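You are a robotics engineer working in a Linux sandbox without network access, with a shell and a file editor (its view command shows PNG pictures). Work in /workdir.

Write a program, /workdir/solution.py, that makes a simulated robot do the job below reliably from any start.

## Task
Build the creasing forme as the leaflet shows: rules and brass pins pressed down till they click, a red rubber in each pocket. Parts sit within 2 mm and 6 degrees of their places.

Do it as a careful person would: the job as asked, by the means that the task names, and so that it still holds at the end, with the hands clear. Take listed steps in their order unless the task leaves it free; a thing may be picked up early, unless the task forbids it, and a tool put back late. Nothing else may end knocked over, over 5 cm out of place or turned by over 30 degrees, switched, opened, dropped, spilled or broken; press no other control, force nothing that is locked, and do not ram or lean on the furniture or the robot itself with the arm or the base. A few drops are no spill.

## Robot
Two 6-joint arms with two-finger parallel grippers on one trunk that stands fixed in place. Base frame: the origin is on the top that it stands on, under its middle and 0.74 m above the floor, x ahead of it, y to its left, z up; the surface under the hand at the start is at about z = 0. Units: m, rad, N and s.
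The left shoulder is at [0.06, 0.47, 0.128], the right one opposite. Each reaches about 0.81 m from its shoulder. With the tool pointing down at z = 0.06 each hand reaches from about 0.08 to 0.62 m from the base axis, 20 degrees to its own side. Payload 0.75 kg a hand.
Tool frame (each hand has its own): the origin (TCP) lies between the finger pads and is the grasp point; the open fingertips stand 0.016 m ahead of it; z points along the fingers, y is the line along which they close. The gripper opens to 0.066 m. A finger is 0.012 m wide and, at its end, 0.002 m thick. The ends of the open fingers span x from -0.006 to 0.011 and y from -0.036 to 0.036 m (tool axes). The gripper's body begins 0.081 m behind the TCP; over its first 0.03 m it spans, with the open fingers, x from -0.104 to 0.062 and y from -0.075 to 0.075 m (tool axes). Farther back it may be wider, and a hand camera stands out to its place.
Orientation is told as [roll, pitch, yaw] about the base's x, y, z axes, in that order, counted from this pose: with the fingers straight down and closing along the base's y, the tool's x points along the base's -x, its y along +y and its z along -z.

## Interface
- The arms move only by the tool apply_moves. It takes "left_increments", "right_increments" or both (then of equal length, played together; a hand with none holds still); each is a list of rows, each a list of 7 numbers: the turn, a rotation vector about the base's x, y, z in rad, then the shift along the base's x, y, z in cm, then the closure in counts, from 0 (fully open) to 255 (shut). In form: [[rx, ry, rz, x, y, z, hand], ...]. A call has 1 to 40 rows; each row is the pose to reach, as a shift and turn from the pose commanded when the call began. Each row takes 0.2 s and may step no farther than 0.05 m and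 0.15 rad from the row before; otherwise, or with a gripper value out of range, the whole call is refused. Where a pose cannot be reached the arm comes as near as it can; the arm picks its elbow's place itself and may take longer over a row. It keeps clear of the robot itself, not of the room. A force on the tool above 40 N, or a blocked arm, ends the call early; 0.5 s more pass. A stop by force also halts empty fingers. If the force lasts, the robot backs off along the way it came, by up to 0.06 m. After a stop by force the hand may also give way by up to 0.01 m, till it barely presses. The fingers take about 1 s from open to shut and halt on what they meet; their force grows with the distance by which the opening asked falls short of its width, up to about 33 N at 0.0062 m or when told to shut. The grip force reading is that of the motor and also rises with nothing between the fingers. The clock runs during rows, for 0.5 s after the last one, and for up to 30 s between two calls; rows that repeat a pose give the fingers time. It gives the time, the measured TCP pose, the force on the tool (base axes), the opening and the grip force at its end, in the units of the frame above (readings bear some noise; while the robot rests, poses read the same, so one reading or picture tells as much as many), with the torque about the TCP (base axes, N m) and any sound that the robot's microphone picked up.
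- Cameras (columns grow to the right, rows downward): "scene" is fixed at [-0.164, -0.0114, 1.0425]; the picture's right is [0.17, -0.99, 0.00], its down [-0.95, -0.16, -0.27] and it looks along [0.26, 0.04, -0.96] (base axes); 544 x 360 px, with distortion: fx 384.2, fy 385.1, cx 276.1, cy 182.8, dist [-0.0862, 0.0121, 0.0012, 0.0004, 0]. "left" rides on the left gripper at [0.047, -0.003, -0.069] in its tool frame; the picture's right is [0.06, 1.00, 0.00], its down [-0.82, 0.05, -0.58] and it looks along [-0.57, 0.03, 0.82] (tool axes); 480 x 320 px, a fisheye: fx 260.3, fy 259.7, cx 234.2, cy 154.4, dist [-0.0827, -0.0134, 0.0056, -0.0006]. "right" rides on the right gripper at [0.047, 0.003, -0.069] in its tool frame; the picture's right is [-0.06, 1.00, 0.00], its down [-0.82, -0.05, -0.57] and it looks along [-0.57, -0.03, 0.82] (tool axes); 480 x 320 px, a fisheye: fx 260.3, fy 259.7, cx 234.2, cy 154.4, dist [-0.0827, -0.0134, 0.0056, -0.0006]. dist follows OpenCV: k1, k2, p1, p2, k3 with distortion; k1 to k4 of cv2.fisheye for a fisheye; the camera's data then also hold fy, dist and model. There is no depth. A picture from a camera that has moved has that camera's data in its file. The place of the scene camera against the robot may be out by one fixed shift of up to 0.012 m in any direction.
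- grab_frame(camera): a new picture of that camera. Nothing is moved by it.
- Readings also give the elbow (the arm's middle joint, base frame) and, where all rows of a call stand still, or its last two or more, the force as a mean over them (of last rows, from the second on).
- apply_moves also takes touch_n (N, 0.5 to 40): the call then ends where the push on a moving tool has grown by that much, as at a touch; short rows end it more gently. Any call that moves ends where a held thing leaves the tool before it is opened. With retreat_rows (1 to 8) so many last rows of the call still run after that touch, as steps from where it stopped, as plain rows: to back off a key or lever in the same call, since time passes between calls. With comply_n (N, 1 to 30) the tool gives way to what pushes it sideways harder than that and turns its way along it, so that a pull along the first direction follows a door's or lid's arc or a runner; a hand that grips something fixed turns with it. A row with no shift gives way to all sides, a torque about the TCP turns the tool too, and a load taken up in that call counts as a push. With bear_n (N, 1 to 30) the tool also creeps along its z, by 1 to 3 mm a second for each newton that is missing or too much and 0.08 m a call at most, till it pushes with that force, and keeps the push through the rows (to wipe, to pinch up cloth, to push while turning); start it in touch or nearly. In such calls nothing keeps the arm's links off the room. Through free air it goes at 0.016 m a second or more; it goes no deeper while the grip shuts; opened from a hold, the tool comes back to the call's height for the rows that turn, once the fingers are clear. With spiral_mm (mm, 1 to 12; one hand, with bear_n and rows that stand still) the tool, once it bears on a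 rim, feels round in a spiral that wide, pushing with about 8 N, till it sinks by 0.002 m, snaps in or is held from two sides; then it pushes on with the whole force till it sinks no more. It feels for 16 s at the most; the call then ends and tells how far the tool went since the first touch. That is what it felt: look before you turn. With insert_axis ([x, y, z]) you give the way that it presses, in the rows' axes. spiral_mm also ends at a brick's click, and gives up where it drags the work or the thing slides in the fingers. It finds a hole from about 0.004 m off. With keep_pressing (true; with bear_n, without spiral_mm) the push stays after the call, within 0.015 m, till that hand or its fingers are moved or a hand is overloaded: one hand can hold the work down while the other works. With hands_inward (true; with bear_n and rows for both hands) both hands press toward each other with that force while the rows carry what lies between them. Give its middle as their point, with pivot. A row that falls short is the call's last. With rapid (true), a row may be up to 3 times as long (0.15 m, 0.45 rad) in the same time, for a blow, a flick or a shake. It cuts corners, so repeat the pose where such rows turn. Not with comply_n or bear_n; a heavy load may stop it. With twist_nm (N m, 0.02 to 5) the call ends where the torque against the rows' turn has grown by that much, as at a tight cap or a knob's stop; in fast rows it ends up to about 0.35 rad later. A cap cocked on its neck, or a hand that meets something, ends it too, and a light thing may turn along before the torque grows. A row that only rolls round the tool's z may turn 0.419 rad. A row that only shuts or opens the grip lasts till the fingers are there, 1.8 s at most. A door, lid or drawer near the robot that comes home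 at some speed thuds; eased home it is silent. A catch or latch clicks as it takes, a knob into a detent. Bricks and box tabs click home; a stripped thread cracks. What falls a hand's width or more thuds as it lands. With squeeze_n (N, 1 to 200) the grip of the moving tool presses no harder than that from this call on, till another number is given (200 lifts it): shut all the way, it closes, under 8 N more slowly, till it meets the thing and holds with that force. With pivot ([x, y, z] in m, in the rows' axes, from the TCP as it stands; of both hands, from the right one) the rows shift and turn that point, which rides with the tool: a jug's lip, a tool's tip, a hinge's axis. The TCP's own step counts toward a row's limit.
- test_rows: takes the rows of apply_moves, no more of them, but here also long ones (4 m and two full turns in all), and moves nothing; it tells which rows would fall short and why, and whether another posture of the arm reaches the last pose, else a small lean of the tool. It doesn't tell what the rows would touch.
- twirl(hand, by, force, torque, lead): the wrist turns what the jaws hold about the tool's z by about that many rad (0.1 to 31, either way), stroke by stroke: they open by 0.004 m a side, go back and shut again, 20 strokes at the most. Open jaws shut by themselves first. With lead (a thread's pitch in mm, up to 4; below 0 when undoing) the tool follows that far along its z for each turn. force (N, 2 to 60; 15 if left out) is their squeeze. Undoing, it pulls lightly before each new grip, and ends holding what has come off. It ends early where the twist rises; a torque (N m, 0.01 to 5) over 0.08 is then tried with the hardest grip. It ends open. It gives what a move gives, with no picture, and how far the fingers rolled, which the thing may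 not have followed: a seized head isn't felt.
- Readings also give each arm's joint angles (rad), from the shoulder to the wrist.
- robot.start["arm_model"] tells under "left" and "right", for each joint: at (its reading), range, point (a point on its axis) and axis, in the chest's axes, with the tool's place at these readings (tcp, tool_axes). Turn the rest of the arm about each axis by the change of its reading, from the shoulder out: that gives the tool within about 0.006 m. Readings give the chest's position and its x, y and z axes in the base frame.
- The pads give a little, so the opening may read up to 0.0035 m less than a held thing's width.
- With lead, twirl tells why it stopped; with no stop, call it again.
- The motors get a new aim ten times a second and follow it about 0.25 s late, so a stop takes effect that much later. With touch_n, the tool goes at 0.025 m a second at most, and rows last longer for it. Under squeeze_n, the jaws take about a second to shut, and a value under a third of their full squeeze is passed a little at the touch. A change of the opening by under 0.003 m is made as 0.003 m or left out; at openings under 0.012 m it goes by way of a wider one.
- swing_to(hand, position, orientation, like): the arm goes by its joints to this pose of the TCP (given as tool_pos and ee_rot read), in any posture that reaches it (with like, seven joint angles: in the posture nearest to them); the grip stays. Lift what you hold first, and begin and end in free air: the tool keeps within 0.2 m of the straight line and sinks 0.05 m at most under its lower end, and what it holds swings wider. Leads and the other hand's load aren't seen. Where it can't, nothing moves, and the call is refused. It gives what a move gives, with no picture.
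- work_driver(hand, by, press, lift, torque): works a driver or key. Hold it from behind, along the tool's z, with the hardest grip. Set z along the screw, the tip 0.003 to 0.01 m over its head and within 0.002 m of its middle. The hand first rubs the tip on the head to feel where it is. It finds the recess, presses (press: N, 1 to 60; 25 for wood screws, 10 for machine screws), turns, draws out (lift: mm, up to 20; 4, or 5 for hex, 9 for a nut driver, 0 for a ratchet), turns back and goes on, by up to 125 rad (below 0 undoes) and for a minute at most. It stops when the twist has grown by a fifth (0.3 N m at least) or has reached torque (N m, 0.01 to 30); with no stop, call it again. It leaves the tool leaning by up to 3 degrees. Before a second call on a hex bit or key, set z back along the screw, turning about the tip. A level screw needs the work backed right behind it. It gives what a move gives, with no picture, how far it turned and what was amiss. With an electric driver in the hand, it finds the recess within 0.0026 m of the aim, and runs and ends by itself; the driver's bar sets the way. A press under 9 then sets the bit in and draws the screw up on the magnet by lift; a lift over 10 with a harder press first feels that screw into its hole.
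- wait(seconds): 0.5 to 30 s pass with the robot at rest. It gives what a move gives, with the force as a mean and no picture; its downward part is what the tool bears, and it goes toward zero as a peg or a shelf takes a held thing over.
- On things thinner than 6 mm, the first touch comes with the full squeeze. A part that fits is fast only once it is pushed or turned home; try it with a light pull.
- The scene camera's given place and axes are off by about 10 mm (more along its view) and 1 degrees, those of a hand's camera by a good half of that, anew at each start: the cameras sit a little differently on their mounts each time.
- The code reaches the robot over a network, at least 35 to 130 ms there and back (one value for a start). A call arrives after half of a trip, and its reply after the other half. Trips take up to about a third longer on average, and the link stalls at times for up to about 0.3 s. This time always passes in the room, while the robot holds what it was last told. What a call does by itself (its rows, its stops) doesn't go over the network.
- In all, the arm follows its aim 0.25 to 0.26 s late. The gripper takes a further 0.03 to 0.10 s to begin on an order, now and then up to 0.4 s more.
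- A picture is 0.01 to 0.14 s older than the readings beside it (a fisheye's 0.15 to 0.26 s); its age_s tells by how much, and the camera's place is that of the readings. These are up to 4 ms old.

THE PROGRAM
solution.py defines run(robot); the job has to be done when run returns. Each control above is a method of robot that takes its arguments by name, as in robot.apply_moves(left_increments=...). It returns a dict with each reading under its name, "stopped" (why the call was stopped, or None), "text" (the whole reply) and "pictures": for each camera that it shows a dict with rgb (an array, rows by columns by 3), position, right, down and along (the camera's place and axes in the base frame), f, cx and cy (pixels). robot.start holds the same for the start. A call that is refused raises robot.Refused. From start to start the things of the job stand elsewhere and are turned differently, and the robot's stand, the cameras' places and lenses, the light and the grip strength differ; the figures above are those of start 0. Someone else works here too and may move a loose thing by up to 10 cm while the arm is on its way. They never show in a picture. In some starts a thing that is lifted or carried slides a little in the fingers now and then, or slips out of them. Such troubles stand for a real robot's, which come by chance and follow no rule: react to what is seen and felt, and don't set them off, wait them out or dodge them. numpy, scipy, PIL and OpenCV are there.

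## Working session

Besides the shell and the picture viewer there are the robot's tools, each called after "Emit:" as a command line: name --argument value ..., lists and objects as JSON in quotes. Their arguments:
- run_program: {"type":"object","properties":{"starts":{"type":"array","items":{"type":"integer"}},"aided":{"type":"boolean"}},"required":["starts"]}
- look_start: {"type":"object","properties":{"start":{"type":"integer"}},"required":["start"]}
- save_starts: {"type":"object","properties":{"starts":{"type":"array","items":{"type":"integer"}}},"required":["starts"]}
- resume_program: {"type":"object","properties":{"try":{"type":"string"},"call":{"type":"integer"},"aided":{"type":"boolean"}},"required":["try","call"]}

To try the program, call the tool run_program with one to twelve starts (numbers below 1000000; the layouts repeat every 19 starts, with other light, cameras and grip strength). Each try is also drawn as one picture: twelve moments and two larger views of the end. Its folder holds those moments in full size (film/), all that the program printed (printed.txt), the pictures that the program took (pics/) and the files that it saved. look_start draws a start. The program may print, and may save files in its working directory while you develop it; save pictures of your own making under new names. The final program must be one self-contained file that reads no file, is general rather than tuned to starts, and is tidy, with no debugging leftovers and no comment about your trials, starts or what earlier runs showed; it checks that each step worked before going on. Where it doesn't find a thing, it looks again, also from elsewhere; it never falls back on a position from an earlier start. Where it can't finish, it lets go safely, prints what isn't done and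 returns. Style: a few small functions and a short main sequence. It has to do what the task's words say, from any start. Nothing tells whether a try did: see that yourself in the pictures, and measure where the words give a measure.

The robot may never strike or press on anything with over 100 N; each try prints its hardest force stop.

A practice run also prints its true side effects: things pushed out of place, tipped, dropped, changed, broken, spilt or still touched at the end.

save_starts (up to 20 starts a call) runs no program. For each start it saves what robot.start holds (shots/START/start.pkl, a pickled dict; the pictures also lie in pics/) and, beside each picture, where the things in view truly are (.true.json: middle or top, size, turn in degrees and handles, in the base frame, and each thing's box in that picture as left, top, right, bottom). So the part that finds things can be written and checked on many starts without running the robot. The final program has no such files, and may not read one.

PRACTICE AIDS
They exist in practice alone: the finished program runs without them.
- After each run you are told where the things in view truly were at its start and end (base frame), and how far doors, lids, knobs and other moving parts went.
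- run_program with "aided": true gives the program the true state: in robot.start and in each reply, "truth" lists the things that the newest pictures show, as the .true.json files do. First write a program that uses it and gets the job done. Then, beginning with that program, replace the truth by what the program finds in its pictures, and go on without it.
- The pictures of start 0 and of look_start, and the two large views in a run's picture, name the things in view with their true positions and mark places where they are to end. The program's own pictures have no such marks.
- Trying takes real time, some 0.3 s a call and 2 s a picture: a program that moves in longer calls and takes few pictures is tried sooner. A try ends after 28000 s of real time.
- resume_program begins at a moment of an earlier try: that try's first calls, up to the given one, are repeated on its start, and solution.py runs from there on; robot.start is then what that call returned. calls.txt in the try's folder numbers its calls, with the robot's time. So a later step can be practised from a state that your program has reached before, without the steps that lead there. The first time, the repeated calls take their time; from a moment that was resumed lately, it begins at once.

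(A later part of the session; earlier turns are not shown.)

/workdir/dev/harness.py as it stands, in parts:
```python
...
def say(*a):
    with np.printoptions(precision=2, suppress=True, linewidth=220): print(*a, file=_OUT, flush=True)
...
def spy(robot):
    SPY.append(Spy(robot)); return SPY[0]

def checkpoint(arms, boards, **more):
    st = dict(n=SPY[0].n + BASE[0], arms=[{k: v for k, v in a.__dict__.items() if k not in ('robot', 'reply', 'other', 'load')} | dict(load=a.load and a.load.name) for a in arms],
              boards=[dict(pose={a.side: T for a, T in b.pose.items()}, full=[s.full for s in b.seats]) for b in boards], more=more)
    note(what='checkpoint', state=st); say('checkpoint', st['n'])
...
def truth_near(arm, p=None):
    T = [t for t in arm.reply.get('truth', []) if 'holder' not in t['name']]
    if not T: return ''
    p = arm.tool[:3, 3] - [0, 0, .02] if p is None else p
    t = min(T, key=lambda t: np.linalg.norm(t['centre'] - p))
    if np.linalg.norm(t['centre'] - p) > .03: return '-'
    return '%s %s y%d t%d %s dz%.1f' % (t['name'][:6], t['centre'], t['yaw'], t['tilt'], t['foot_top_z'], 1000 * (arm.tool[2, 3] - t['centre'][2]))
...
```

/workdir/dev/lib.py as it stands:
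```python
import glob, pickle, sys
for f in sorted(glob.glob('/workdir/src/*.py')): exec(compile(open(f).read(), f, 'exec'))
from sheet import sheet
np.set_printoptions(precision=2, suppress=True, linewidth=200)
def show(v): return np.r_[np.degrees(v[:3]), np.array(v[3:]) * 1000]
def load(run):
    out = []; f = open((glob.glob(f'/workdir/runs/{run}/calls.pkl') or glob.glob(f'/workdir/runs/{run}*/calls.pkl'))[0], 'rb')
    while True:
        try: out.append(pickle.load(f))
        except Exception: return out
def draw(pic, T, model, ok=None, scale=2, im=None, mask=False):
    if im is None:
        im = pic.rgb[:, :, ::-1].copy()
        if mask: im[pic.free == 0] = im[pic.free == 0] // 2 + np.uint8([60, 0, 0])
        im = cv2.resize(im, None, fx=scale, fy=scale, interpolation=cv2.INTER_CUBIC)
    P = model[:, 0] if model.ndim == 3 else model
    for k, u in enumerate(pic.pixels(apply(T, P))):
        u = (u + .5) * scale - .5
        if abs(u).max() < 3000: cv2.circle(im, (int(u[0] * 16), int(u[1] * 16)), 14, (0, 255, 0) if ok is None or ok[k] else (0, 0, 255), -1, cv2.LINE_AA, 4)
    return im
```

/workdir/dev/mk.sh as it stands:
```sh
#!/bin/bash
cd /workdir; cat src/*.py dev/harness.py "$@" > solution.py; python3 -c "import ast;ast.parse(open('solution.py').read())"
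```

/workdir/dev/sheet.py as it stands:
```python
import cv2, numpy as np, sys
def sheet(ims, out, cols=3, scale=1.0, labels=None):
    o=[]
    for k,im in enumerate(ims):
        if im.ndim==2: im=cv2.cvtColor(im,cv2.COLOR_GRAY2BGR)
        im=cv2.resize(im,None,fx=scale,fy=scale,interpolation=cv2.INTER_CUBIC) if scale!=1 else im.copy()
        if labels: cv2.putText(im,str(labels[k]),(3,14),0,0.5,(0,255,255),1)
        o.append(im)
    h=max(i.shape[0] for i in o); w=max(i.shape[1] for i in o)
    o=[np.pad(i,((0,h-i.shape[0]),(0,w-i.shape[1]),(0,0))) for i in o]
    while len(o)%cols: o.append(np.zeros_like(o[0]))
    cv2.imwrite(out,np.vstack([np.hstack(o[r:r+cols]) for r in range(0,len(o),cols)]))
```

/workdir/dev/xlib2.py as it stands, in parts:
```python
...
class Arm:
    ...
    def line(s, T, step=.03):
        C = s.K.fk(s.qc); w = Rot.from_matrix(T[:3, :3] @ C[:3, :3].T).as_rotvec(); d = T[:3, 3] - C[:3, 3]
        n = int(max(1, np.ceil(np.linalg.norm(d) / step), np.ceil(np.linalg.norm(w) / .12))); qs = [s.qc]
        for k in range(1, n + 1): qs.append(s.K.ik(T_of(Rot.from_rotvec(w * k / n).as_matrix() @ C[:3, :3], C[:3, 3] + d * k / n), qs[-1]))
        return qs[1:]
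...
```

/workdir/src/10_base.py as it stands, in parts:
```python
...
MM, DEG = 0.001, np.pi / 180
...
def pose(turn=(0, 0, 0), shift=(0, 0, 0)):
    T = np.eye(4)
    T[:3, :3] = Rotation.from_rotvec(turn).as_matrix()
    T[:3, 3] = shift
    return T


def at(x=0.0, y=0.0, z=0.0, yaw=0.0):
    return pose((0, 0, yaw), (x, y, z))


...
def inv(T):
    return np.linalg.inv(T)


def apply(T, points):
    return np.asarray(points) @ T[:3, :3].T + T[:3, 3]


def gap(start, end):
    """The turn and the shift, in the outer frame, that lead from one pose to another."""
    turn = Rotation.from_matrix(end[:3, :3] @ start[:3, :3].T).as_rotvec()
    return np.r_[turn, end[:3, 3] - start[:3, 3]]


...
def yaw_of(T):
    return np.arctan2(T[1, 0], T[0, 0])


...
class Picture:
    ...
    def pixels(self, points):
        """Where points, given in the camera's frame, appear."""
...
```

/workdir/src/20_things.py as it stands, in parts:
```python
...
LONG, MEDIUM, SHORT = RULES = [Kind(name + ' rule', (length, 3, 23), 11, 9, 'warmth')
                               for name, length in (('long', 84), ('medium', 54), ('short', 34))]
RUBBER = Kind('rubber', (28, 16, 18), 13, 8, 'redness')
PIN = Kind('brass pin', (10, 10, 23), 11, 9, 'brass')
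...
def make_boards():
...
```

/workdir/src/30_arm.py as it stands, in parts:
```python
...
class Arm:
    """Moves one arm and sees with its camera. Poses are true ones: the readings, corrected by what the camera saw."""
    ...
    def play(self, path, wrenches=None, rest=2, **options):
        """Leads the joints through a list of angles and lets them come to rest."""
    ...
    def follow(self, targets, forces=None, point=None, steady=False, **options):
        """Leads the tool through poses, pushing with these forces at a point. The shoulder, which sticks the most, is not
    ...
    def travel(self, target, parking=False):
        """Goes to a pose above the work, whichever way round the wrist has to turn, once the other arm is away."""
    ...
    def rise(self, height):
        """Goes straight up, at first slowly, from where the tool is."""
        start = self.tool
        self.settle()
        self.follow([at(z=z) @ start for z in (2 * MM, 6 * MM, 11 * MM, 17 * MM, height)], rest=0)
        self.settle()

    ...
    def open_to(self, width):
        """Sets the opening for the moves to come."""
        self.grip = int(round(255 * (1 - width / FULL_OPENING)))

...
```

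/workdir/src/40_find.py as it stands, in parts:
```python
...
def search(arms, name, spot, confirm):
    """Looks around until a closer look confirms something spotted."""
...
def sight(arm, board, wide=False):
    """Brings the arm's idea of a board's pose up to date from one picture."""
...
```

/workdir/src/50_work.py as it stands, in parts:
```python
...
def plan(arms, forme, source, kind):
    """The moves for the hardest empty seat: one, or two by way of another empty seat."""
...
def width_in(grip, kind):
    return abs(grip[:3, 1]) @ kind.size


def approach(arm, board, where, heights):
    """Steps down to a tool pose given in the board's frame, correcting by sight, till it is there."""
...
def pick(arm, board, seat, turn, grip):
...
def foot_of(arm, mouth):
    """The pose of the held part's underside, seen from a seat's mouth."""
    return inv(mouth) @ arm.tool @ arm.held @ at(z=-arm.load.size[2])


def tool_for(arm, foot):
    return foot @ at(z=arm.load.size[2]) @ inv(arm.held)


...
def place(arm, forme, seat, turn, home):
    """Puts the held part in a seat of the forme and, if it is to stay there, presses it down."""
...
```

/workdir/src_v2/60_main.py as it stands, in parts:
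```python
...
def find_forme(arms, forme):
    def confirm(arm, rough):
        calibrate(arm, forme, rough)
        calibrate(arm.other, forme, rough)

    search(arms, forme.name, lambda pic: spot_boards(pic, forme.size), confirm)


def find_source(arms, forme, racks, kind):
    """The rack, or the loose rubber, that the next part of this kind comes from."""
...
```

```bash
cd /workdir && grep -H '^T ' runs/027*/out.txt | sed 's#runs/027_start##; s#/out.txt:T##' | grep -e ' m ' -e 'XX' | cut -c1-215
```

```text
0 XX m a rad0.1 q2.0 l20 -1.9,-1.3,2.5|-1.2,0.7|-1.3,-1.0|-0.1,-1.7|-0.0,-1.5|0.3,-1.7|-2.0,0.2,-3.1 t15|0.1,-3.8|-1.8,0.4,-2.0 t5|2.5,-0.0,-0.8|1.0,0.0,-2.2 t4
0 XX m b rad0.1 q2.0 l19 -2.0,-1.9,2.9|-1.5,0.0|-0.6,-1.5|0.5,-3.4|0.2,-2.9|1.0,-2.9|-1.2,0.3,-3.6 t15|-0.2,-4.0|-2.7,0.3,-2.6 t6|2.3,1.0,-1.2|0.9,0.1,-1.7 t2
0 OK m c rad0.1 q2.0 l20 -3.0,-1.1,1.4|-1.0,0.8|-1.5,0.2|-1.5,-0.6|1.0,-1.2|0.7,-1.1|-3.4,0.5,-1.0 t12|0.1,-2.8|-1.6,0.2,-3.3 t7|1.9,-0.3,-3.9|1.6,0.1,-4.7 t1
0 OK m a rad0.3 q1.4 l20 -2.4,-1.6,1.9|-1.8,0.8|-1.9,0.2|-1.4,-0.8|-0.2,-1.3|0.6,-1.2|-3.7,0.5,-1.1 t14|0.5,-1.3|-2.7,0.1,-3.4 t7|0.0,-0.5,-3.6|0.2,-0.3,-4.4 t2
0 OK m b rad0.3 q1.4 l20 -3.0,-1.2,3.2|-2.2,1.0|-2.3,-0.5|0.9,-1.4|0.2,-1.5|1.2,-1.7|-2.9,0.7,-1.5 t14|0.2,-0.4|-2.4,0.0,-3.2 t6|-0.6,0.0,-3.1|0.7,-0.4,-3.8 t1
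0 OK m c rad0.3 q1.4 l20 -1.8,-1.8,2.3|-1.5,-0.3|-1.4,-0.5|-1.3,-1.1|0.8,-1.3|0.9,-2.0|-3.8,0.4,-1.5 t10|-0.2,-0.5|-3.1,-0.0,-4.2 t6|0.1,-0.2,-5.6|0.8,-0.3,-4.4 t1
11 XX l b rad1.0 q1.4 l0 -3.3,-1.1,4.1|-1.8,-0.0|-2.3,-1.5|-0.0,-3.0|-0.2,-2.8|1.1,-3.0|-5.5,0.4,-4.1 t12|3.3,-3.0|-3.4,-0.1,-4.4 t1|13.5,-2.7,-3.6
11 XX l c rad1.0 q1.3 l0 -2.4,-1.4,1.6|-2.7,1.8|-1.5,-0.8|0.7,-2.1|1.0,-2.5|2.5,-2.8|-4.5,3.0,-2.7 t7|1.8,-3.0|-3.6,-0.3,-2.5 t4|12.4,-2.8,-0.9
11 XX m a rad0.1 q2.0 l20 -2.5,-1.9,2.1|-2.2,2.3|-1.4,1.1|-1.1,-0.5|0.6,-0.2|1.6,-0.1|-3.6,1.0,-0.9 t15|0.1,-1.9|-3.6,-0.1,0.0 t6|1.4,0.1,-1.4|0.9,0.0,-1.2 t2
11 XX m b rad0.1 q2.0 l20 -2.4,-1.3,3.2|-1.4,1.7|-1.3,0.3|0.7,-0.7|0.8,-0.5|0.8,-1.0|-3.9,1.2,-1.1 t15|0.7,-1.3|-5.1,-0.6,-1.1 t6|-0.4,-0.5,-0.2|-0.0,-0.9,-0.7 t1
11 OK m c rad0.1 q2.0 l20 -3.3,-2.8,2.4|-1.2,0.8|-0.8,-0.7|-1.1,-2.3|-1.0,-2.7|-1.0,-2.7|-2.8,0.0,-4.7 t11|0.6,-5.1|-1.4,-0.1,-5.2 t5|0.5,-0.1,-4.6|0.7,0.1,-5.8 t0
11 OK m a rad0.4 q1.4 l20 -3.0,-1.3,1.1|-1.4,-0.9|-2.1,-0.6|-2.7,-0.3|-0.3,-1.1|-0.4,-1.5|-3.4,0.3,-1.9 t15|0.6,-2.1|-1.1,-0.1,-4.2 t8|0.1,0.4,-4.7|0.8,-0.2,-4.7 t2
11 OK m b rad0.4 q1.4 l20 -2.3,-1.7,1.3|-2.1,1.6|-1.9,-0.8|0.3,-1.6|0.1,-2.1|-0.3,-2.1|-0.6,0.1,-3.3 t18|-0.6,-4.0|-2.3,0.1,-3.9 t13|1.7,0.2,-3.2|1.7,-0.3,-5.4 t5
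11 OK m c rad0.4 q1.4 l20 -2.9,-2.5,2.2|-0.6,-0.3|-1.0,-0.5|-0.5,-0.7|-0.5,-1.8|-0.4,-3.9|-2.3,-0.0,-4.1 t13|-0.1,-3.8|-1.6,0.1,-5.0 t11|1.1,-0.6,-5.0|1.7,-0.3,-5.0 t5
14 XX l a rad1.0 q1.7 l0 -2.9,-2.1,3.3|-1.9,0.4|-2.3,-1.9|-0.4,-3.0|0.8,-3.1|0.4,-2.8|-3.9,0.7,-3.3 t13|2.4,-2.7|-4.1,1.5,-2.4 t2|-0.7,0.4,-2.7|7.2,0.1,-5.4 t9
14 XX l b rad1.0 q1.7 l0 -2.6,-1.5,2.8|-0.9,-1.3|-0.1,-3.0|0.2,-3.6|0.3,-3.6|0.4,-3.6|-3.3,1.0,-4.1 t13|4.5,-4.4
14 XX l c rad1.0 q1.6 l0 -1.8,-0.3,2.0|-2.9,1.5|-2.7,0.0|-0.4,-1.2|0.3,-1.4|1.5,-1.9|-5.1,1.7,-2.4 t8|1.5,-1.5|-3.1,0.3,-3.2 t4|0.6,-0.9,-1.5|6.8,-1.5,-1.2 t1
14 XX m a rad0.1 q1.3 l20 -2.2,-1.8,2.9|-4.1,3.1|-2.2,-0.2|0.1,-0.5|0.4,-1.5|0.3,-2.4|-5.3,0.5,-1.3 t15|0.4,-2.6|-3.7,-0.1,-2.9 t7|0.8,0.4,-0.6|0.7,-2.3,0.0 t1
14 XX m b rad0.1 q1.3 l19 -3.2,-2.0,2.5|-1.9,3.1|-1.1,-0.4|2.7,-1.1|8.8,-0.7
14 XX m c rad0.1 q1.3 l19 -0.9,-1.3,1.7|-3.0,2.5|-2.6,0.0|1.0,0.3|3.4,-0.8|6.4,-0.7
14 XX m a rad0.0 q1.3 l20 -3.4,-1.4,3.2|-1.2,0.5|-1.1,-0.5|0.4,0.6|4.3,-0.1
14 XX m b rad0.0 q1.2 l20 -3.3,-0.8,6.8|-1.3,0.1|-1.7,-1.5|0.8,-2.1|0.5,-1.8|0.9,-3.7|-4.4,0.9,-3.2 t14|8.2,-2.6
14 XX m c rad0.0 q1.3 l21 -4.9,-1.5,3.3|-3.8,-0.6|-3.0,0.1|-1.6,0.8|0.1,-0.1|5.5,1.4
14 XX s b rad0.1 q1.5 l10 -1.7,-2.6,1.5|-3.0,2.4|-1.7,0.1|2.8,-1.0|4.6,-1.1
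14 XX s a rad0.3 q1.4 l10 -2.2,-1.4,1.3|-1.1,1.5|-1.7,0.6|-1.5,-0.3|0.2,-0.5|0.2,-0.5|-4.4,0.4,-1.4 t15|1.5,-0.1|-3.0,0.3,-3.1 t9|1.9,-1.5,0.9|1.4,-3.0,-0.2 t1
5 XX l a rad0.8 q1.5 l27 -3.8,-2.3,3.7|-1.5,0.2|-1.2,-0.5|-0.4,-1.2|1.2,-1.7|0.7,-1.1|-4.6,1.0,-2.1|3.2,-2.5|-4.6,1.0,-1.7|-0.6,1.7,-3.7|6.5,-5.0,-0.5
5 XX l b rad0.8 q1.5 l27 -2.4,-0.3,1.5|-1.7,2.0|-1.3,-0.0|0.8,-2.6|0.5,-2.1|1.4,-2.2|-1.1,1.0,-2.4|1.0,-2.4|-2.8,1.1,-0.4|0.6,0.1,-2.1|0.4,-0.0,-1.9
5 XX l b rad0.8 q1.3 l25 -4.1,-2.0,6.9|-2.9,4.0|-1.4,1.0|-0.6,1.1|1.7,0.5|5.2,0.1
5 OK m a rad0.7 q1.5 l34 -4.1,-1.5,3.7|-1.9,-0.4|-2.3,-0.1|-1.9,-1.5|-1.4,-1.8|0.4,-1.5|-4.5,0.3,-1.0 t15|-0.2,-3.5|-2.3,0.0,-6.3 t7|0.3,0.4,-7.5|0.8,-0.0,-6.8 t2
5 XX m b rad0.7 q1.4 l33 -2.9,-1.6,4.8|-1.5,-0.7|-1.5,-1.1|-0.8,-1.5|-0.2,-2.6|-0.0,-2.3|-2.0,0.1,-3.1 t15|-0.3,-2.9|-0.6,-0.0,-5.2 t9|1.5,0.3,-5.5|1.8,-0.4,-5.7 t4
5 OK m c rad0.7 q1.4 l34 -2.7,-1.2,1.8|-1.4,2.1|-1.8,-0.2|-2.1,-0.2|0.0,-0.6|-0.0,-0.6|-4.1,0.3,-1.0 t12|-0.2,-4.0|-1.5,-0.1,-4.2 t8|0.5,-0.5,-4.6|1.1,0.1,-4.0 t2
5 OK m a rad0.7 q1.3 l33 -4.8,-2.0,4.7|-1.6,0.3|-2.3,0.1|-1.4,0.0|0.7,-0.7|0.8,-0.1|-6.6,0.8,-0.1 t15|-1.0,-4.1|-3.1,-0.0,-5.1 t8|1.2,-0.5,-5.9|0.9,-0.0,-7.0 t1
5 OK m b rad0.7 q1.3 l33 -2.8,-1.8,1.9|-1.5,1.6|-1.7,-0.4|-1.5,-0.9|-0.1,-1.0|-0.5,-0.9|-4.0,0.4,-2.4 t15|0.0,-1.7|-1.6,0.0,-3.8 t7|-0.1,0.4,-2.9|1.1,0.1,-4.2 t2
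5 OK m c rad0.7 q1.2 l33 -3.5,-0.8,2.8|-2.1,1.4|-1.7,-0.5|-1.7,-0.5|-0.6,-2.3|0.1,-1.8|-3.1,-0.2,-3.0 t10|-0.1,-3.2|-2.1,-0.2,-3.6 t6|-0.5,0.8,-3.7|0.8,-0.1,-3.8 t1
6 XX l c rad1.0 q1.3 l0 -2.7,-2.3,2.1|-1.8,0.2|-1.5,-1.7|0.1,-3.3|0.7,-4.2|0.4,-3.9|-4.0,0.7,-4.5 t8|3.0,-3.9|-4.3,1.2,-3.0 t1|11.1,-0.3,-2.4
6 OK m a rad0.2 q2.0 l20 -2.4,-1.1,3.9|-2.5,1.2|-2.3,-0.2|0.4,-1.0|0.3,-1.2|0.5,-1.2|-3.3,0.6,-1.2 t14|0.3,-3.7|-2.6,-0.2,-3.2 t7|-0.6,-0.3,-3.3|0.3,-0.2,-4.1 t1
6 OK m b rad0.2 q2.0 l20 -2.5,-1.5,2.5|-2.5,1.5|-2.4,-0.5|0.1,-2.4|-0.4,-2.8|0.4,-3.2|-2.2,0.6,-3.2 t15|0.3,-3.3|-1.4,-0.2,-4.6 t6|-0.4,0.0,-4.0|0.4,-0.2,-4.4 t1
6 OK m c rad0.2 q2.0 l20 -1.7,-1.0,2.4|-3.1,2.1|-2.5,-0.4|-1.5,-0.8|0.2,-1.6|0.1,-1.6|-3.2,0.6,-1.7 t12|0.5,-3.4|-3.1,-0.2,-3.2 t8|0.0,0.5,-4.1|0.6,-0.2,-4.6 t2
6 OK m a rad0.1 q2.0 l20 -2.9,-2.0,2.4|-2.3,1.3|-2.1,-0.1|-0.2,-1.7|-0.7,-2.1|-0.4,-2.7|-2.7,0.1,-2.7 t16|0.3,-4.5|-3.2,0.0,-0.6 t9|2.1,0.1,-1.5|0.6,-0.1,-5.2 t2
6 OK m b rad0.1 q2.0 l20 -4.0,-1.1,4.1|-1.7,0.9|-1.7,-0.6|-0.6,-2.4|0.1,-3.0|0.1,-3.0|-1.8,0.4,-3.6 t15|-0.5,-4.9|-2.8,-0.3,-1.9 t7|-0.5,-0.5,-1.9|0.2,-0.1,-4.6 t1
6 XX m c rad0.1 q2.0 l19 -2.6,-1.6,3.7|-0.9,1.5|-2.1,-0.4|0.7,-0.8|0.7,-2.0|0.7,-1.6|-2.7,0.4,-1.8 t12|-0.3,-4.3|-2.1,0.2,-4.1 t6|2.8,1.4,-0.8|1.3,0.2,-2.0 t2
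6 XX s a rad0.3 q1.4 l0 -3.0,-2.1,3.1|-1.9,1.3|-1.4,-0.6|0.7,-0.8|0.7,-0.8|1.2,-1.4|-3.0,1.0,-0.6 t15|1.6,-0.3|-2.5,0.3,-3.4 t9|1.7,-1.7,-0.9|1.3,-3.0,-0.1 t0
7 XX l b rad0.9 q2.1 l0 -2.4,-1.4,2.7|-0.7,0.6|-1.4,-1.0|0.0,-3.0|0.5,-3.0|0.8,-3.1|-2.5,1.3,-3.5 t13|4.2,-2.5
7 XX l b rad1.0 q1.4 l1 -2.4,-2.2,3.8|-1.2,-0.4|-1.2,-1.2|1.7,-2.0|2.1,-2.1|4.1,-1.5
```

```bash
cd /workdir && cat > dev/e18.py <<'E'
def run(robot):
    robot = spy(robot)
    arms = [Arm(robot, side) for side in ('left', 'right')]
    arms[0].other, arms[1].other = arms[::-1]
    forme, racks = make_boards()
    find_forme(arms, forme)
    checkpoint(arms, [forme] + racks)
    for kind in (MEDIUM, RUBBER, PIN):
        m = plan(arms, forme, find_source(arms, forme, racks, kind), kind)[0]; arm = m.arm
        pick(arm, m.source, m.seat, m.turn, m.grip)
        spot = at(-0.07, -0.047, 0, yaw_of(m.target.pose) + m.target_turn)
        def st(s): say(kind.name, s, arm.reply['clock'], 'open', arm.opening, 'F', arm.reply[arm.side + '_grasp_force'], show(gap(at(), foot_of(arm, forme.pose[arm] @ spot))), truth_near(arm))
        arm.travel(forme.pose[arm] @ tool_for(arm, spot @ at(z=30 * MM))); sight(arm, forme, wide=True)
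        st('above')
        for sq in (8, 4, 2):
            approach(arm, forme, tool_for(arm, spot), (8, 2)); st('near')
            arm.play([], squeeze_n=sq); st('squeeze %d' % sq)
            S = forme.pose[arm] @ spot
            arm.follow([tool_for(arm, S @ at(z=h * MM) @ pose((0, 5 * DEG, 0))) for h in (1, 0, -1, -2)]); sight(arm, forme); st('down')
            arm.play([], squeeze_n=20 if kind is RUBBER else 200); st('tight')
            foot = gap(at(), foot_of(arm, forme.pose[arm] @ spot)); height, swing = kind.size[2], abs(arm.held[1, :3])
            arm.held = arm.held @ at(z=-height) @ pose(-foot[:3] * swing, (0, 0, -min(0, foot[5]))) @ at(z=height)
            arm.rise(22 * MM); sight(arm, forme); st('up')
        approach(arm, forme, tool_for(arm, spot), (8, 2))
        S = forme.pose[arm] @ spot
        arm.follow([tool_for(arm, S @ at(z=h * MM)) for h in (1, 0, -1)], [[0, 0, -1]] * 3); sight(arm, forme); st('set')
        arm.open_to(width_in(inv(arm.held), kind) + 7 * MM); arm.play([]); st('open')
        arm.open_to(0); arm.play([]); st('shut')
        arm.rise(22 * MM); sight(arm, forme); st('up')
        place(arm, forme, m.target, m.target_turn, True)
E
dev/mk.sh dev/e18.py
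```

```text
(no output)
```

Emit:
run_program --starts '[0]' --aided true

```text
start 0: the program crashed; ended at 544 s after 599 calls; force stops 0; side effects: forme pad is still touched; picture: runs/029_start0/film.png
truly, at the start (base frame, m): ejection rubber middle [0.04, -0.094, 0.009], turned -118.0 degrees; ejection rubber middle [0.039, -0.155, 0.009], turned -115.0 degrees; ejection rubber middle [-0.01, -0.278, 0.009], turned -51.0 degrees; ejection rubber middle [-0.005, -0.334, 0.009], turned -84.0 degrees; long creasing rule middle [0.297, 0.363, 0.022], turned -99.0 degrees; long creasing rule middle [0.292, 0.327, 0.022], turned -99.0 degrees; long creasing rule middle [0.286, 0.291, 0.022], turned -99.0 degrees; long creasing rule middle [0.281, 0.256, 0.022], turned -99.0 degrees; medium creasing rule middle [0.209, -0.238, 0.022], turned -108.0 degrees; medium creasing rule middle [0.243, -0.25, 0.022], turned -108.0 degrees; medium creasing rule middle [0.277, -0.261, 0.022], turned -108.0 degrees; medium creasing rule middle [0.312, -0.272, 0.022], turned -108.0 degrees; short creasing rule middle [0.186, -0.309, 0.022], turned -108.0 degrees; short creasing rule middle [0.22, -0.32, 0.022], turned -108.0 degrees; short creasing rule middle [0.254, -0.331, 0.022], turned -108.0 degrees; short creasing rule middle [0.289, -0.342, 0.022], turned -108.0 degrees
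truly, at the end (base frame, m): ejection rubber middle [0.174, 0.079, 0.054], turned -90.0 degrees; ejection rubber middle [0.039, -0.155, 0.009], turned -115.0 degrees; ejection rubber middle [-0.01, -0.278, 0.009], turned -51.0 degrees; ejection rubber middle [-0.005, -0.334, 0.009], turned -84.0 degrees; long creasing rule middle [0.297, 0.363, 0.022], turned -99.0 degrees; long creasing rule middle [0.292, 0.327, 0.022], turned -99.0 degrees; long creasing rule middle [0.286, 0.291, 0.022], turned -99.0 degrees; long creasing rule middle [0.281, 0.256, 0.022], turned -99.0 degrees; medium creasing rule middle [0.26, 0.08, 0.017], turned -90.0 degrees; medium creasing rule middle [0.243, -0.25, 0.022], turned -108.0 degrees; medium creasing rule middle [0.277, -0.261, 0.022], turned -108.0 degrees; medium creasing rule middle [0.311, -0.272, 0.022], turned -108.0 degrees; short creasing rule middle [0.186, -0.309, 0.022], turned -108.0 degrees; short creasing rule middle [0.22, -0.32, 0.022], turned -108.0 degrees; short creasing rule middle [0.254, -0.332, 0.022], turned -108.0 degrees; short creasing rule middle [0.289, -0.343, 0.022], turned -108.0 degrees
Traceback (most recent call last):
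  File "solution.py", line 1199, in run
    place(arm, forme, m.target, m.target_turn, True)
    ~~~~~^^^^^^^^^^^^^^^^^^^^^^^^^^^^^^^^^^^^^^^^^^^
  File "solution.py", line 996, in place
    raise Trouble(f'the {kind.name} does not go in')
<run_path>.Trouble: the rubber does not go in
```

```bash
cd /workdir && grep -e '^medium' -e '^rubber ' -e '^brass' -e '\*' runs/029_start0/out.txt | cut -c1-200; cat runs/029_start0/printed.txt | tail -5
```

```text
medium rule above 64.5 open 0.0016 F 33.2 [-0.13  0.17  0.36 -0.87 -1.5  28.59] medium [0.13, 0.079, 0.055] y-90 t1 [0.043, 0.067] dz24.3
medium rule near 66.9 open 0.0016 F 32.7 [-0.13 -0.28  0.09  0.8  -0.05  2.62] medium [0.128, 0.081, 0.029] y-90 t0 [0.017, 0.04] dz24.7
medium rule squeeze 8 68.0 open 0.0023 F 8.5 [-0.09 -0.41  0.14  1.07  0.22  2.23] medium [0.128, 0.081, 0.029] y-90 t0 [0.017, 0.04] dz24.3
medium rule down 69.7 open 0.0023 F 8.4 [ 0.05  4.92  0.14 -1.   -0.67  1.85] medium [0.129, 0.081, 0.029] y-90 t1 [0.017, 0.04] dz23.4
medium rule tight 71.2 open 0.0016 F 32.9 [ 0.04  4.86  0.15 -0.59 -0.73  2.47] medium [0.129, 0.081, 0.029] y-90 t1 [0.017, 0.04] dz24.0
medium rule up 73.0 open 0.0016 F 33.0 [ 0.22  1.25  0.16 -2.19 -0.42 17.99] medium [0.128, 0.08, 0.045] y-90 t1 [0.033, 0.057] dz24.6
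medium rule near 75.6 open 0.0016 F 33.2 [-0.13 -1.07  0.19  1.07  0.28  3.07] medium [0.128, 0.082, 0.03] y-90 t1 [0.017, 0.042] dz23.4
medium rule squeeze 4 76.6 open 0.0023 F 5.8 [-0.16 -1.24  0.29  1.26  1.34  2.33] medium [0.128, 0.082, 0.029] y-90 t1 [0.017, 0.042] dz23.7
medium rule down 78.6 open 0.0023 F 5.8 [ 0.16  4.29 -0.08  1.48 -0.14  0.79] medium [0.128, 0.084, 0.029] y-90 t0 [0.017, 0.04] dz22.5
medium rule tight 79.6 open 0.0016 F 33.1 [ 0.16  4.29 -0.08  1.48 -0.14  0.79] medium [0.128, 0.084, 0.029] y-90 t0 [0.017, 0.04] dz22.5
medium rule up 81.4 open 0.0016 F 32.9 [ 0.06  0.87  0.03 -1.42 -0.3  14.82] medium [0.128, 0.081, 0.045] y-90 t1 [0.033, 0.057] dz22.3
medium rule near 83.8 open 0.0016 F 32.7 [-0.12 -0.96  0.07  1.52  0.48  2.65] medium [0.128, 0.084, 0.031] y-90 t1 [0.019, 0.043] dz22.3
medium rule squeeze 2 85.3 open 0.0023 F 4.6 [-0.03 -0.97  0.04  1.2  -0.18  3.7 ] medium [0.127, 0.084, 0.031] y-90 t1 [0.019, 0.043] dz23.3
medium rule down 87.3 open 0.0027 F 4.1 [ 0.31  4.7  -0.15 -0.26  0.32 -1.05] medium [0.128, 0.083, 0.029] y-90 t1 [0.017, 0.04] dz19.7
medium rule tight 88.3 open 0.0016 F 33.2 [ 0.02  4.62 -0.11  0.19  0.28 -1.03] medium [0.128, 0.083, 0.029] y-90 t0 [0.017, 0.04] dz19.7
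medium rule up 90.0 open 0.0016 F 32.9 [ 0.1   1.14 -0.21 -2.23  0.55 13.97] medium [0.128, 0.081, 0.046] y-90 t1 [0.034, 0.058] dz20.3
medium rule set 95.5 open 0.0016 F 33.2 [ 0.09 -0.3   0.13  0.01  1.28 -0.22] medium [0.127, 0.083, 0.029] y-90 t0 [0.017, 0.04] dz20.4
medium rule open 97.7 open 0.0094 F 0.1 [ 0.09 -0.3   0.13  0.01  1.28 -0.22] medium [0.128, 0.083, 0.029] y-90 t8 [0.017, 0.04] dz20.4
medium rule shut 98.8 open 0.0016 F 32.9 [ 0.09 -0.3   0.13  0.01  1.28 -0.22] medium [0.127, 0.083, 0.029] y-90 t0 [0.017, 0.04] dz20.4
medium rule up 100.6 open 0.0016 F 33.3 [ 0.12  0.72 -0.05 -2.91  0.14 11.98] medium [0.128, 0.081, 0.044] y-90 t1 [0.032, 0.056] dz19.7
    * 264.2 heard: snap
rubber 86 0.9 [  0.13  -0.42 150.62  50.63 -89.38  14.63]
rubber above 288.7 open 0.0261 F 17.3 [-0.18 -0.2   0.04  0.48 -0.12 29.81] ejecti [0.128, 0.079, 0.058] y-90 t1 [0.049, 0.067] dz16.0
rubber near 291.2 open 0.0261 F 17.7 [-0.17  0.25 -0.42  0.54  0.21  2.12] ejecti [0.129, 0.08, 0.03] y-90 t1 [0.021, 0.039] dz16.1
rubber squeeze 8 292.2 open 0.0269 F 8.7 [-0.09 -0.   -0.24  1.42  0.54  2.17] ejecti [0.129, 0.08, 0.03] y-90 t1 [0.021, 0.039] dz16.1
rubber down 294.0 open 0.0269 F 8.4 [ 0.16  4.71  0.29 -0.25 -0.33 -1.21] ejecti [0.129, 0.079, 0.027] y-90 t4 [0.017, 0.037] dz17.0
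rubber tight 295.0 open 0.0261 F 17.2 [ 0.16  4.71  0.29 -0.25 -0.33 -1.21] ejecti [0.129, 0.079, 0.027] y-90 t4 [0.017, 0.037] dz17.0
rubber up 296.7 open 0.0261 F 18.0 [-0.45  4.92  0.03 -0.53 -2.08 19.33] ejecti [0.128, 0.078, 0.049] y-90 t5 [0.038, 0.059] dz16.3
rubber near 299.2 open 0.0261 F 17.7 [ 0.87 -0.26  0.27 -0.06 -0.07  1.9 ] ejecti [0.128, 0.079, 0.029] y-90 t1 [0.02, 0.038] dz17.0
rubber squeeze 4 300.2 open 0.0269 F 6.3 [ 0.77 -0.13  0.24 -0.52 -0.45  1.83] ejecti [0.127, 0.079, 0.029] y-90 t1 [0.02, 0.038] dz16.9
rubber down 302.2 open 0.0269 F 6.2 [ 0.04  5.    0.11 -2.69  0.13 -0.35] ejecti [0.126, 0.08, 0.027] y-90 t4 [0.017, 0.037] dz16.0
rubber tight 303.2 open 0.0261 F 19.7 [ 0.05  5.24  0.13 -2.62 -0.19 -0.83] ejecti [0.126, 0.08, 0.027] y-90 t4 [0.017, 0.037] dz15.5
rubber up 305.0 open 0.0261 F 19.5 [-0.35  5.14  0.01 -0.3  -1.13 15.15] ejecti [0.129, 0.078, 0.043] y-90 t4 [0.033, 0.053] dz16.8
rubber near 307.4 open 0.0261 F 19.1 [ 0.46 -0.3   0.32 -0.28  0.18  2.79] ejecti [0.128, 0.079, 0.028] y-90 t2 [0.019, 0.038] dz16.5
rubber squeeze 2 308.5 open 0.0273 F 3.5 [ 0.73 -0.43  0.23  0.11 -0.09  1.38] ejecti [0.128, 0.079, 0.027] y-90 t2 [0.018, 0.037] dz16.1
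rubber down 310.4 open 0.0285 F 3.5 [ 0.76  5.28  0.16 -3.07  0.5  -1.02] ejecti [0.126, 0.08, 0.026] y-91 t1 [0.017, 0.035] dz15.7
rubber tight 311.4 open 0.0269 F 18.7 [ 0.68  5.39  0.23 -3.49  0.37 -2.08] ejecti [0.126, 0.08, 0.026] y-91 t0 [0.017, 0.035] dz14.7
rubber up 313.2 open 0.0269 F 19.3 [-1.18  5.14 -0.36  0.54 -1.8  16.32] ejecti [0.13, 0.077, 0.044] y-91 t1 [0.034, 0.053] dz15.2
rubber set 317.3 open 0.0269 F 18.9 [ 0.62 -0.06  0.2  -0.48  0.3   2.07] ejecti [0.128, 0.079, 0.027] y-91 t5 [0.017, 0.038] dz15.2
rubber open 318.3 open 0.0351 F 0.0 [ 0.88  0.08  0.21 -0.75 -0.5  -1.27] ejecti [0.128, 0.08, 0.026] y-90 t0 [0.017, 0.035] dz12.8
rubber shut 319.6 open 0.0261 F 18.1 [ 0.86 -0.02  0.25 -0.37 -0.56 -1.28] ejecti [0.128, 0.08, 0.026] y-90 t0 [0.017, 0.035] dz12.8
rubber up 321.2 open 0.0261 F 18.1 [ 0.3   0.07 -0.03 -0.41 -1.66 15.42] ejecti [0.128, 0.079, 0.046] y-90 t0 [0.037, 0.055] dz12.3
    place(arm, forme, m.target, m.target_turn, True)
    ~~~~~^^^^^^^^^^^^^^^^^^^^^^^^^^^^^^^^^^^^^^^^^^^
  File "solution.py", line 996, in place
    raise Trouble(f'the {kind.name} does not go in')
<run_path>.Trouble: the rubber does not go in
```

```bash
cd /workdir && cat > /tmp/pd.py <<'E'
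import glob,re,collections,numpy as np
D=collections.defaultdict(list)
for f in sorted(glob.glob('/workdir/runs/026*/out.txt')):
    st=f.split('start')[1].split('/')[0]; first=False
    for l in open(f):
        m=re.match(r"(long rule|medium rule|short rule|rubber|brass pin) \[\('(\w+)', ([\d.]+), (\d+),",l)
        if m: kind,lean=m[1],int(m[4])
        if l.startswith('  pick'): first=True; miss=float(re.search(r'\[(.*?)\]',l)[1].split()[5]); h=None
        if l.startswith('  hold') and first and h is None: h=float(re.search(r'\[(.*?)\]',l)[1].split()[5]); dz=re.search(r'dz(\S+)',l)
        if l.startswith('  tamp') and first:
            first=False; z=float(re.search(r'\[(.*?)\]',l)[1].split()[5])
            D[kind,lean].append((miss,h,z,miss-h+z))
for k in sorted(D):
    a=np.array(D[k]); print(k,len(a),'miss,hold,tamp,total shallower',a.mean(0).round(1),a.std(0).round(1),a[:,3].max().round(1))
E
python3 /tmp/pd.py; grep -A3 -m1 '^  pick' runs/029_start0/out.txt | cut -c1-150; grep -B5 -m1 '^  pick' runs/029_start0/out.txt | cut -c1-150
```

```text
('long rule', 0) 42 miss,hold,tamp,total shallower [-0.1  0.  -0.5 -0.6] [0.5 0.7 0.9 0.9] 1.6
('long rule', 10) 4 miss,hold,tamp,total shallower [-0.5  0.3 -0.1 -0.9] [0.4 0.1 0.2 0.4] -0.5
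('long rule', 28) 3 miss,hold,tamp,total shallower [ 0.  -0.  -0.9 -0.9] [0.5 1.  0.7 0.3] -0.5
('medium rule', 0) 9 miss,hold,tamp,total shallower [-0.1  0.6  0.1 -0.6] [0.3 0.6 0.3 0.6] 0.6
('medium rule', 10) 12 miss,hold,tamp,total shallower [ 0.1  0.3 -0.3 -0.5] [0.7 1.  1.  0.9] 1.3
('medium rule', 20) 21 miss,hold,tamp,total shallower [-0.1  0.6  0.1 -0.5] [0.7 0.7 0.9 1.1] 1.8
('medium rule', 28) 7 miss,hold,tamp,total shallower [0.3 0.7 1.1 0.7] [0.5 0.6 1.6 2.3] 5.4
('medium rule', 35) 3 miss,hold,tamp,total shallower [ 0.5 -0.1 -0.2  0.4] [0.6 0.8 0.7 1.8] 2.8
('rubber', 0) 26 miss,hold,tamp,total shallower [-0.   1.  -0.6 -1.6] [0.8 0.9 0.9 1.5] 2.7
('rubber', 10) 7 miss,hold,tamp,total shallower [-0.8  0.9 -0.9 -2.6] [0.6 0.7 0.8 0.8] -1.6
('rubber', 20) 5 miss,hold,tamp,total shallower [-0.4  1.3 -0.5 -2.2] [0.6 0.4 0.7 0.7] -1.0
('rubber', 28) 2 miss,hold,tamp,total shallower [-0.  -1.5 -2.6 -1.1] [0.9 0.4 0.8 2. ] 0.9
('rubber', 35) 1 miss,hold,tamp,total shallower [-0.5  0.5 -1.4 -2.4] [0. 0. 0. 0.] -2.4
('short rule', 0) 40 miss,hold,tamp,total shallower [-0.   1.   0.5 -0.6] [0.5 0.7 0.6 0.8] 1.5
('short rule', 10) 8 miss,hold,tamp,total shallower [ 0.1  1.4  0.8 -0.5] [0.5 1.3 1.2 0.5] 0.0
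('short rule', 20) 1 miss,hold,tamp,total shallower [-0.4  0.  -0.6 -1. ] [0. 0. 0. 0.] -1.0
  pick medium rule [ 0.35 -0.15 -0.3  -0.2   0.41  0.51] opening 0.0016
      sight forme 328 1.00 [ 0.18 -0.09  0.09  0.83 -0.24 -1.23]
medium rule above 64.5 open 0.0016 F 33.2 [-0.13  0.17  0.36 -0.87 -1.5  28.59] medium [0.13, 0.079, 0.055] y-90 t1 [0.043, 0.067] dz24.3
      sight forme 302 0.99 [ 0.13  0.03 -0.12  0.46  0.32  1.3 ]
survey rack of short rules 286 0.78 0.94 [  -0.41   -0.07 -109.06  260.55 -287.51   20.76]
      sight rack of short rules 203 0.94 [ 0.02  0.38  0.39  1.74 -0.44  0.25]
      sight rack of short rules 152 0.80 [ 0.01  0.04 -0.03 -0.26 -1.25  0.14]
      sight rack of short rules 113 0.66 [-0.04 -0.25 -0.07  0.04  1.03 -0.37]
      sight rack of short rules 94 0.66 [-0.06  0.02 -0.11 -0.35 -0.4  -0.31]
  pick medium rule [ 0.35 -0.15 -0.3  -0.2   0.41  0.51] opening 0.0016
```

```bash
cd /workdir && cat > dev/strip.py <<'E'
"""strip.py RUN... -> v/a.png: the held rule in pictures taken during entry"""
import sys; sys.path.insert(0,'/workdir/dev')
from lib import *
KINDS={k.name:k for k in RULES}
ims=[];lab=[]
for run in sys.argv[1:]:
    L=load(run); seen={}
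    for i,(n,k,r) in enumerate(L):
        if n=='note' and k['what']=='sight' and k['load'] in KINDS and k['board']=='forme':
            kind=KINDS[k['load']]; T=inv(k['fit']['pose'])@inv(k['camera'])@k['held']
            if T[2,3]<0.0245 and abs(T[2,2])<0.997:
                key=(kind.name,round(T[0,3]/.02),round(T[1,3]/.02))
                if key in seen or (kind is not MEDIUM and sum(s[0]==kind.name for s in seen)>=1): continue
                seen[key]=1
                pic=Picture(list(L[i-1][2]['pictures'].values())[0])
                u=pic.pixels(apply(inv(k['camera'])@k['held'],np.array([[s*kind.size[0]/2,0,0] for s in (1,-1)])))
                c=int(u[:,0].mean()); im=cv2.resize(pic.rgb[:,c-22:c+22,::-1],None,fx=2.5,fy=2.5,interpolation=cv2.INTER_CUBIC)
                for p in u: cv2.line(im,(0,int(p[1]*2.5+1)),(20,int(p[1]*2.5+1)),(0,255,0))
                ims.append(im); lab.append(run[9:]+kind.name[0])
sheet(ims,'/workdir/v/a.png',len(ims),1,lab)
E
python3 dev/strip.py 026_start0 026_start14
```

```text
(no output)
```

View /workdir/v/a.png

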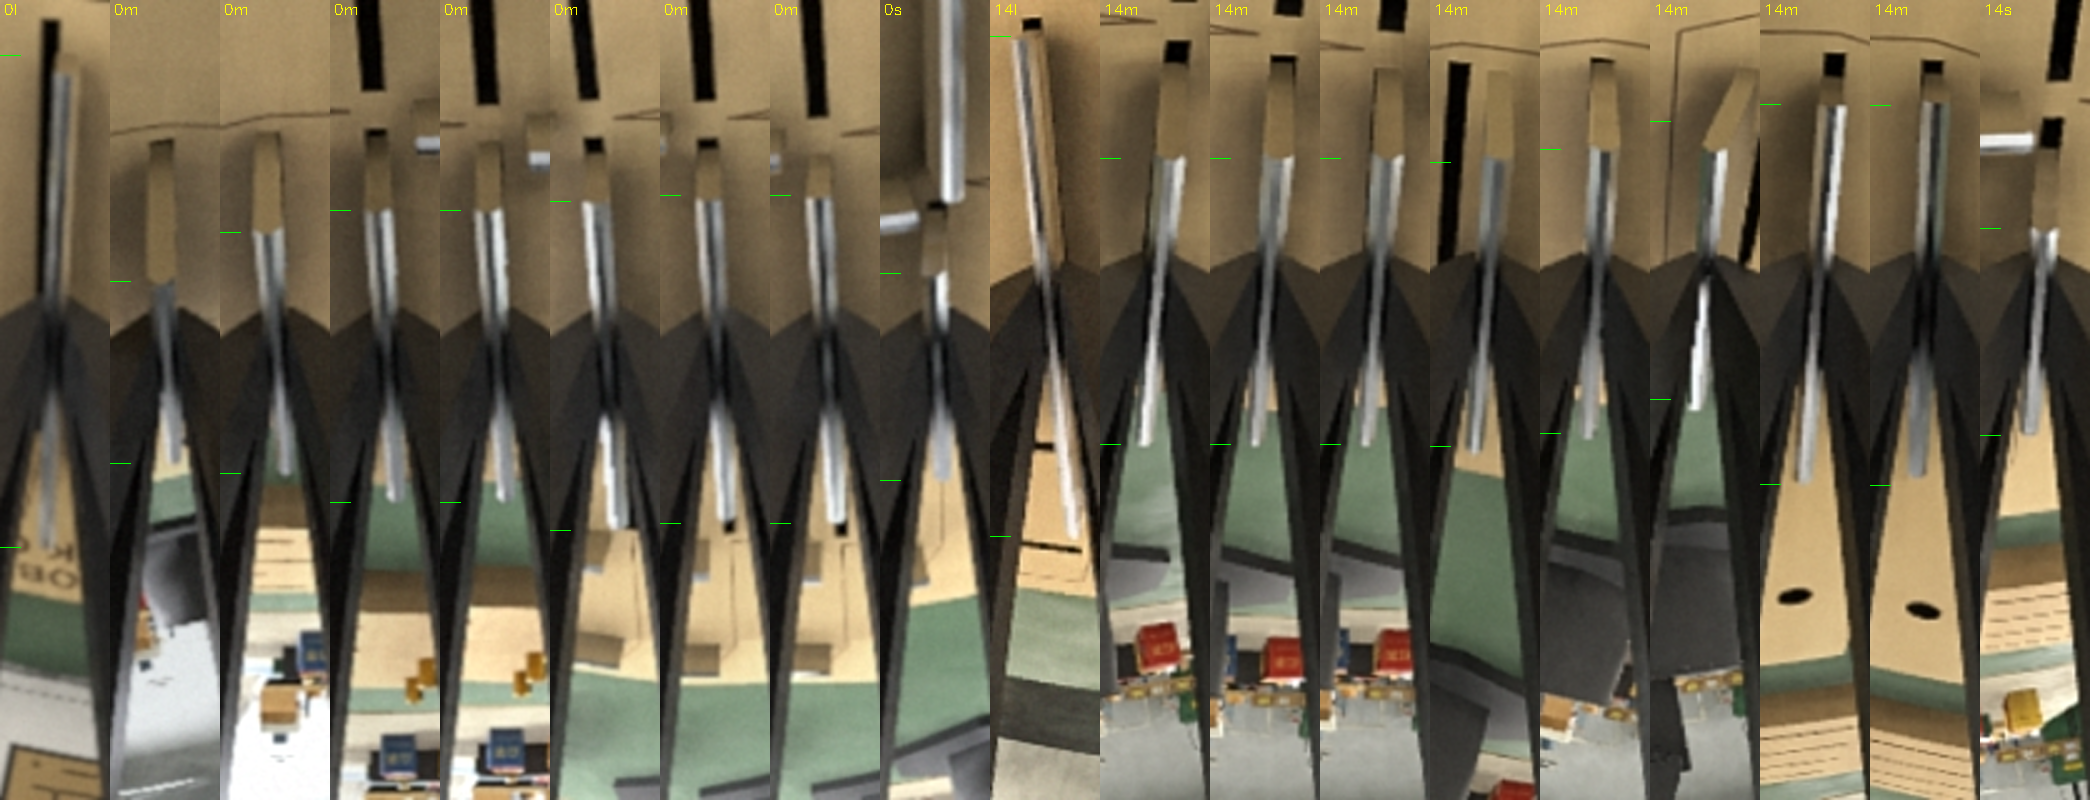

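```bash
cd /workdir && python3 dev/ent.py 026 '(rubber|pin) a0 ' | grep -v -e "'first'" -e "'odd'" -e "'even'" | sed 's/miss//; s/\[[^]]*\] q2/q2/' | awk '{k=$2 ($0~/ OK /?"ok":"x"); if (k~/x/ || c[k]++<5) print}' | cut -c1-130
```

```text
0 rub r 10 -70.,0.  OK 0 2 q2 1.51  [ 0.11 -0.3 -0.78] | 0.58 -0.58 -2.27 t0
0 rub r 0 -20.,0.  nopush 0 3 q2 1.58  [ 0.86 0.66 -2.11] | 3.37 0.09 0.04 t0
0 rub r 0 30.,0.  OK 0 4 q2 1.80  [ 0.41 -0.57 0.19] | 0.16 0.58 -4.75 t1
0 rub r 20 80.,0.  OK 0 4 q2 1.68  [-0.37 -0.45 0.62] | 0.75 0.31 -3.37 t0
0 bra l 20 119.,18.  OK 0 2 q2 1.12  [-0.11 -0.54 -0.41] | 0. -0.03 -2.18 t?
0 bra l 10 100.,-88.  OK 0 2 q2 1.12  [-0.14 -0.08 -0.09] | 0. 0.17 -2.44 t?
0 bra l 0 -85.,-88.  OK 0 2 q2 1.89  [-0.45 0.94 0.08] | 0. 0.33 0.64 t?
1 rub r 0 -70.,0.  nopush 0 2 q2 1.25  [-0.33 -0.65 0.04] | 2.51 -2.62 -0.01 t1
1 rub r 0 -20.,0.  nopush 0 3 q2 1.55  [-0.72 -0.25 -0.32] | 2.4 -1.03 1.37 t1
1 rub r 0 30.,0.  OK 0 4 q2 1.79  [-0.01 0.85 -0.02] | 0.05 0.17 -4.41 t0
1 rub r 28 80.,0.  nopush 0 4 q2 1.52  [ 0.21 0.14 -0.82] | 0.85 0.01 -1. t0
1 bra l 20 100.,-88.  OK 0 2 q2 1.22  [0.9 0.15 0.68] | 0. 0.83 -1.63 t?
1 bra l 20 119.,18.  OK 0 2 q2 1.06  [-0.47 0.21 -0.59] | 0. 0.18 -1.42 t?
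10 rub r 10 -70.,0.  OK 0 2 q2 1.50  [ 0.45 0.04 -2.52] | 0.61 -0.14 -4.98 t0
10 rub r 0 -20.,0.  nopush 0 3 q2 1.56  [0.01 1.17 0.2 ] | 2.55 0.91 -0.1 t0
10 rub r 0 30.,0.  slid1 0 4 q2 1.80  [ 0.76 0.46 -1.4 ] | 3.91 0.4 -0.11 t0
10 bra l 20 119.,18.  nopush 0 2 q2 1.04  [-0.44 1.36 -5.72] | 0. 0.18 -0.72 t?
10 bra l 10 -85.,-88.  nopush 0 2 q2 1.74  [1. 0.62 0.48] | 0. 0.48 -0.76 t?
11 bra l 10 100.,-88.  nopush 0 2 q2 1.07  [-0.04 0.23 -0.68] | 0. 0.19 -0.91 t?
13 rub l 20 -70.,0.  slid1 0 2 q2 1.40  [-0.46 0.03 -1.03] | 4.18 0.68 0.38 t1
13 bra r 0 119.,18.  nopush 0 2 q2 0.97  [-0.79 0.11 0.55] | 0. -0.75 1.61 t2
14 rub l 20 -70.,0.  nopush 0 2 q2 1.42  [-0.53 1.06 3.54] | 0.7 -0.76 -1.08 t2
5 rub l 35 -70.,0.  nopush 0 2 q2 1.24  [ 0.47 -1.13 -0.29] | 1.04 0.03 -0.54 t2
5 rub l 28 -20.,0.  nopush 0 2 q2 1.39  [-0.42 -0.4 -0.48] | 0.25 1.33 0.09 t0
5 rub l 20 30.,0.  nopush 0 2 q2 1.44  [ 0.33 -0.48 1.5 ] | 3.04 0.89 -0.32 t1
5 bra r 35 119.,18. relay nopush 0 2 q2 1.08  [ 0.43 -0.4 0.25] | 0. 0.84 -4.42 t?
5 bra r 35 119.,18. relay nopush 0 2 q2 0.68  [1.51 0.1 6.94] | 0. -0.79 9.64 t?
6 rub r 0 -20.,0.  nopush 0 3 q2 1.56  [-0.59 0.42 -0.2 ] | 3.11 0.56 0.19 t1
6 bra l 20 119.,18.  nopush 0 2 q2 1.28  [0.53 0.6 0.75] | 0. -0.16 -1.31 t?
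6 bra l 20 119.,18.  nopush 0 2 q2 1.11  [-0.07 -0.24 6.39] | 0. -1.96 7.55 t?
7 rub r 0 -70.,0.  nopush 0 2 q2 1.28  [-0.16 0.39 -0.04] | 1.29 0.48 -0.1 t0
7 bra l 20 119.,18.  nopush 0 2 q2 1.11  [-0.11 0.64 -0.59] | 0. 1.56 -0.02 t?
9 bra l 10 100.,-88.  nopush 0 2 q2 1.07  [-0.58 -0.3 -0.01] | 0. 3.42 -0.53 t1
```

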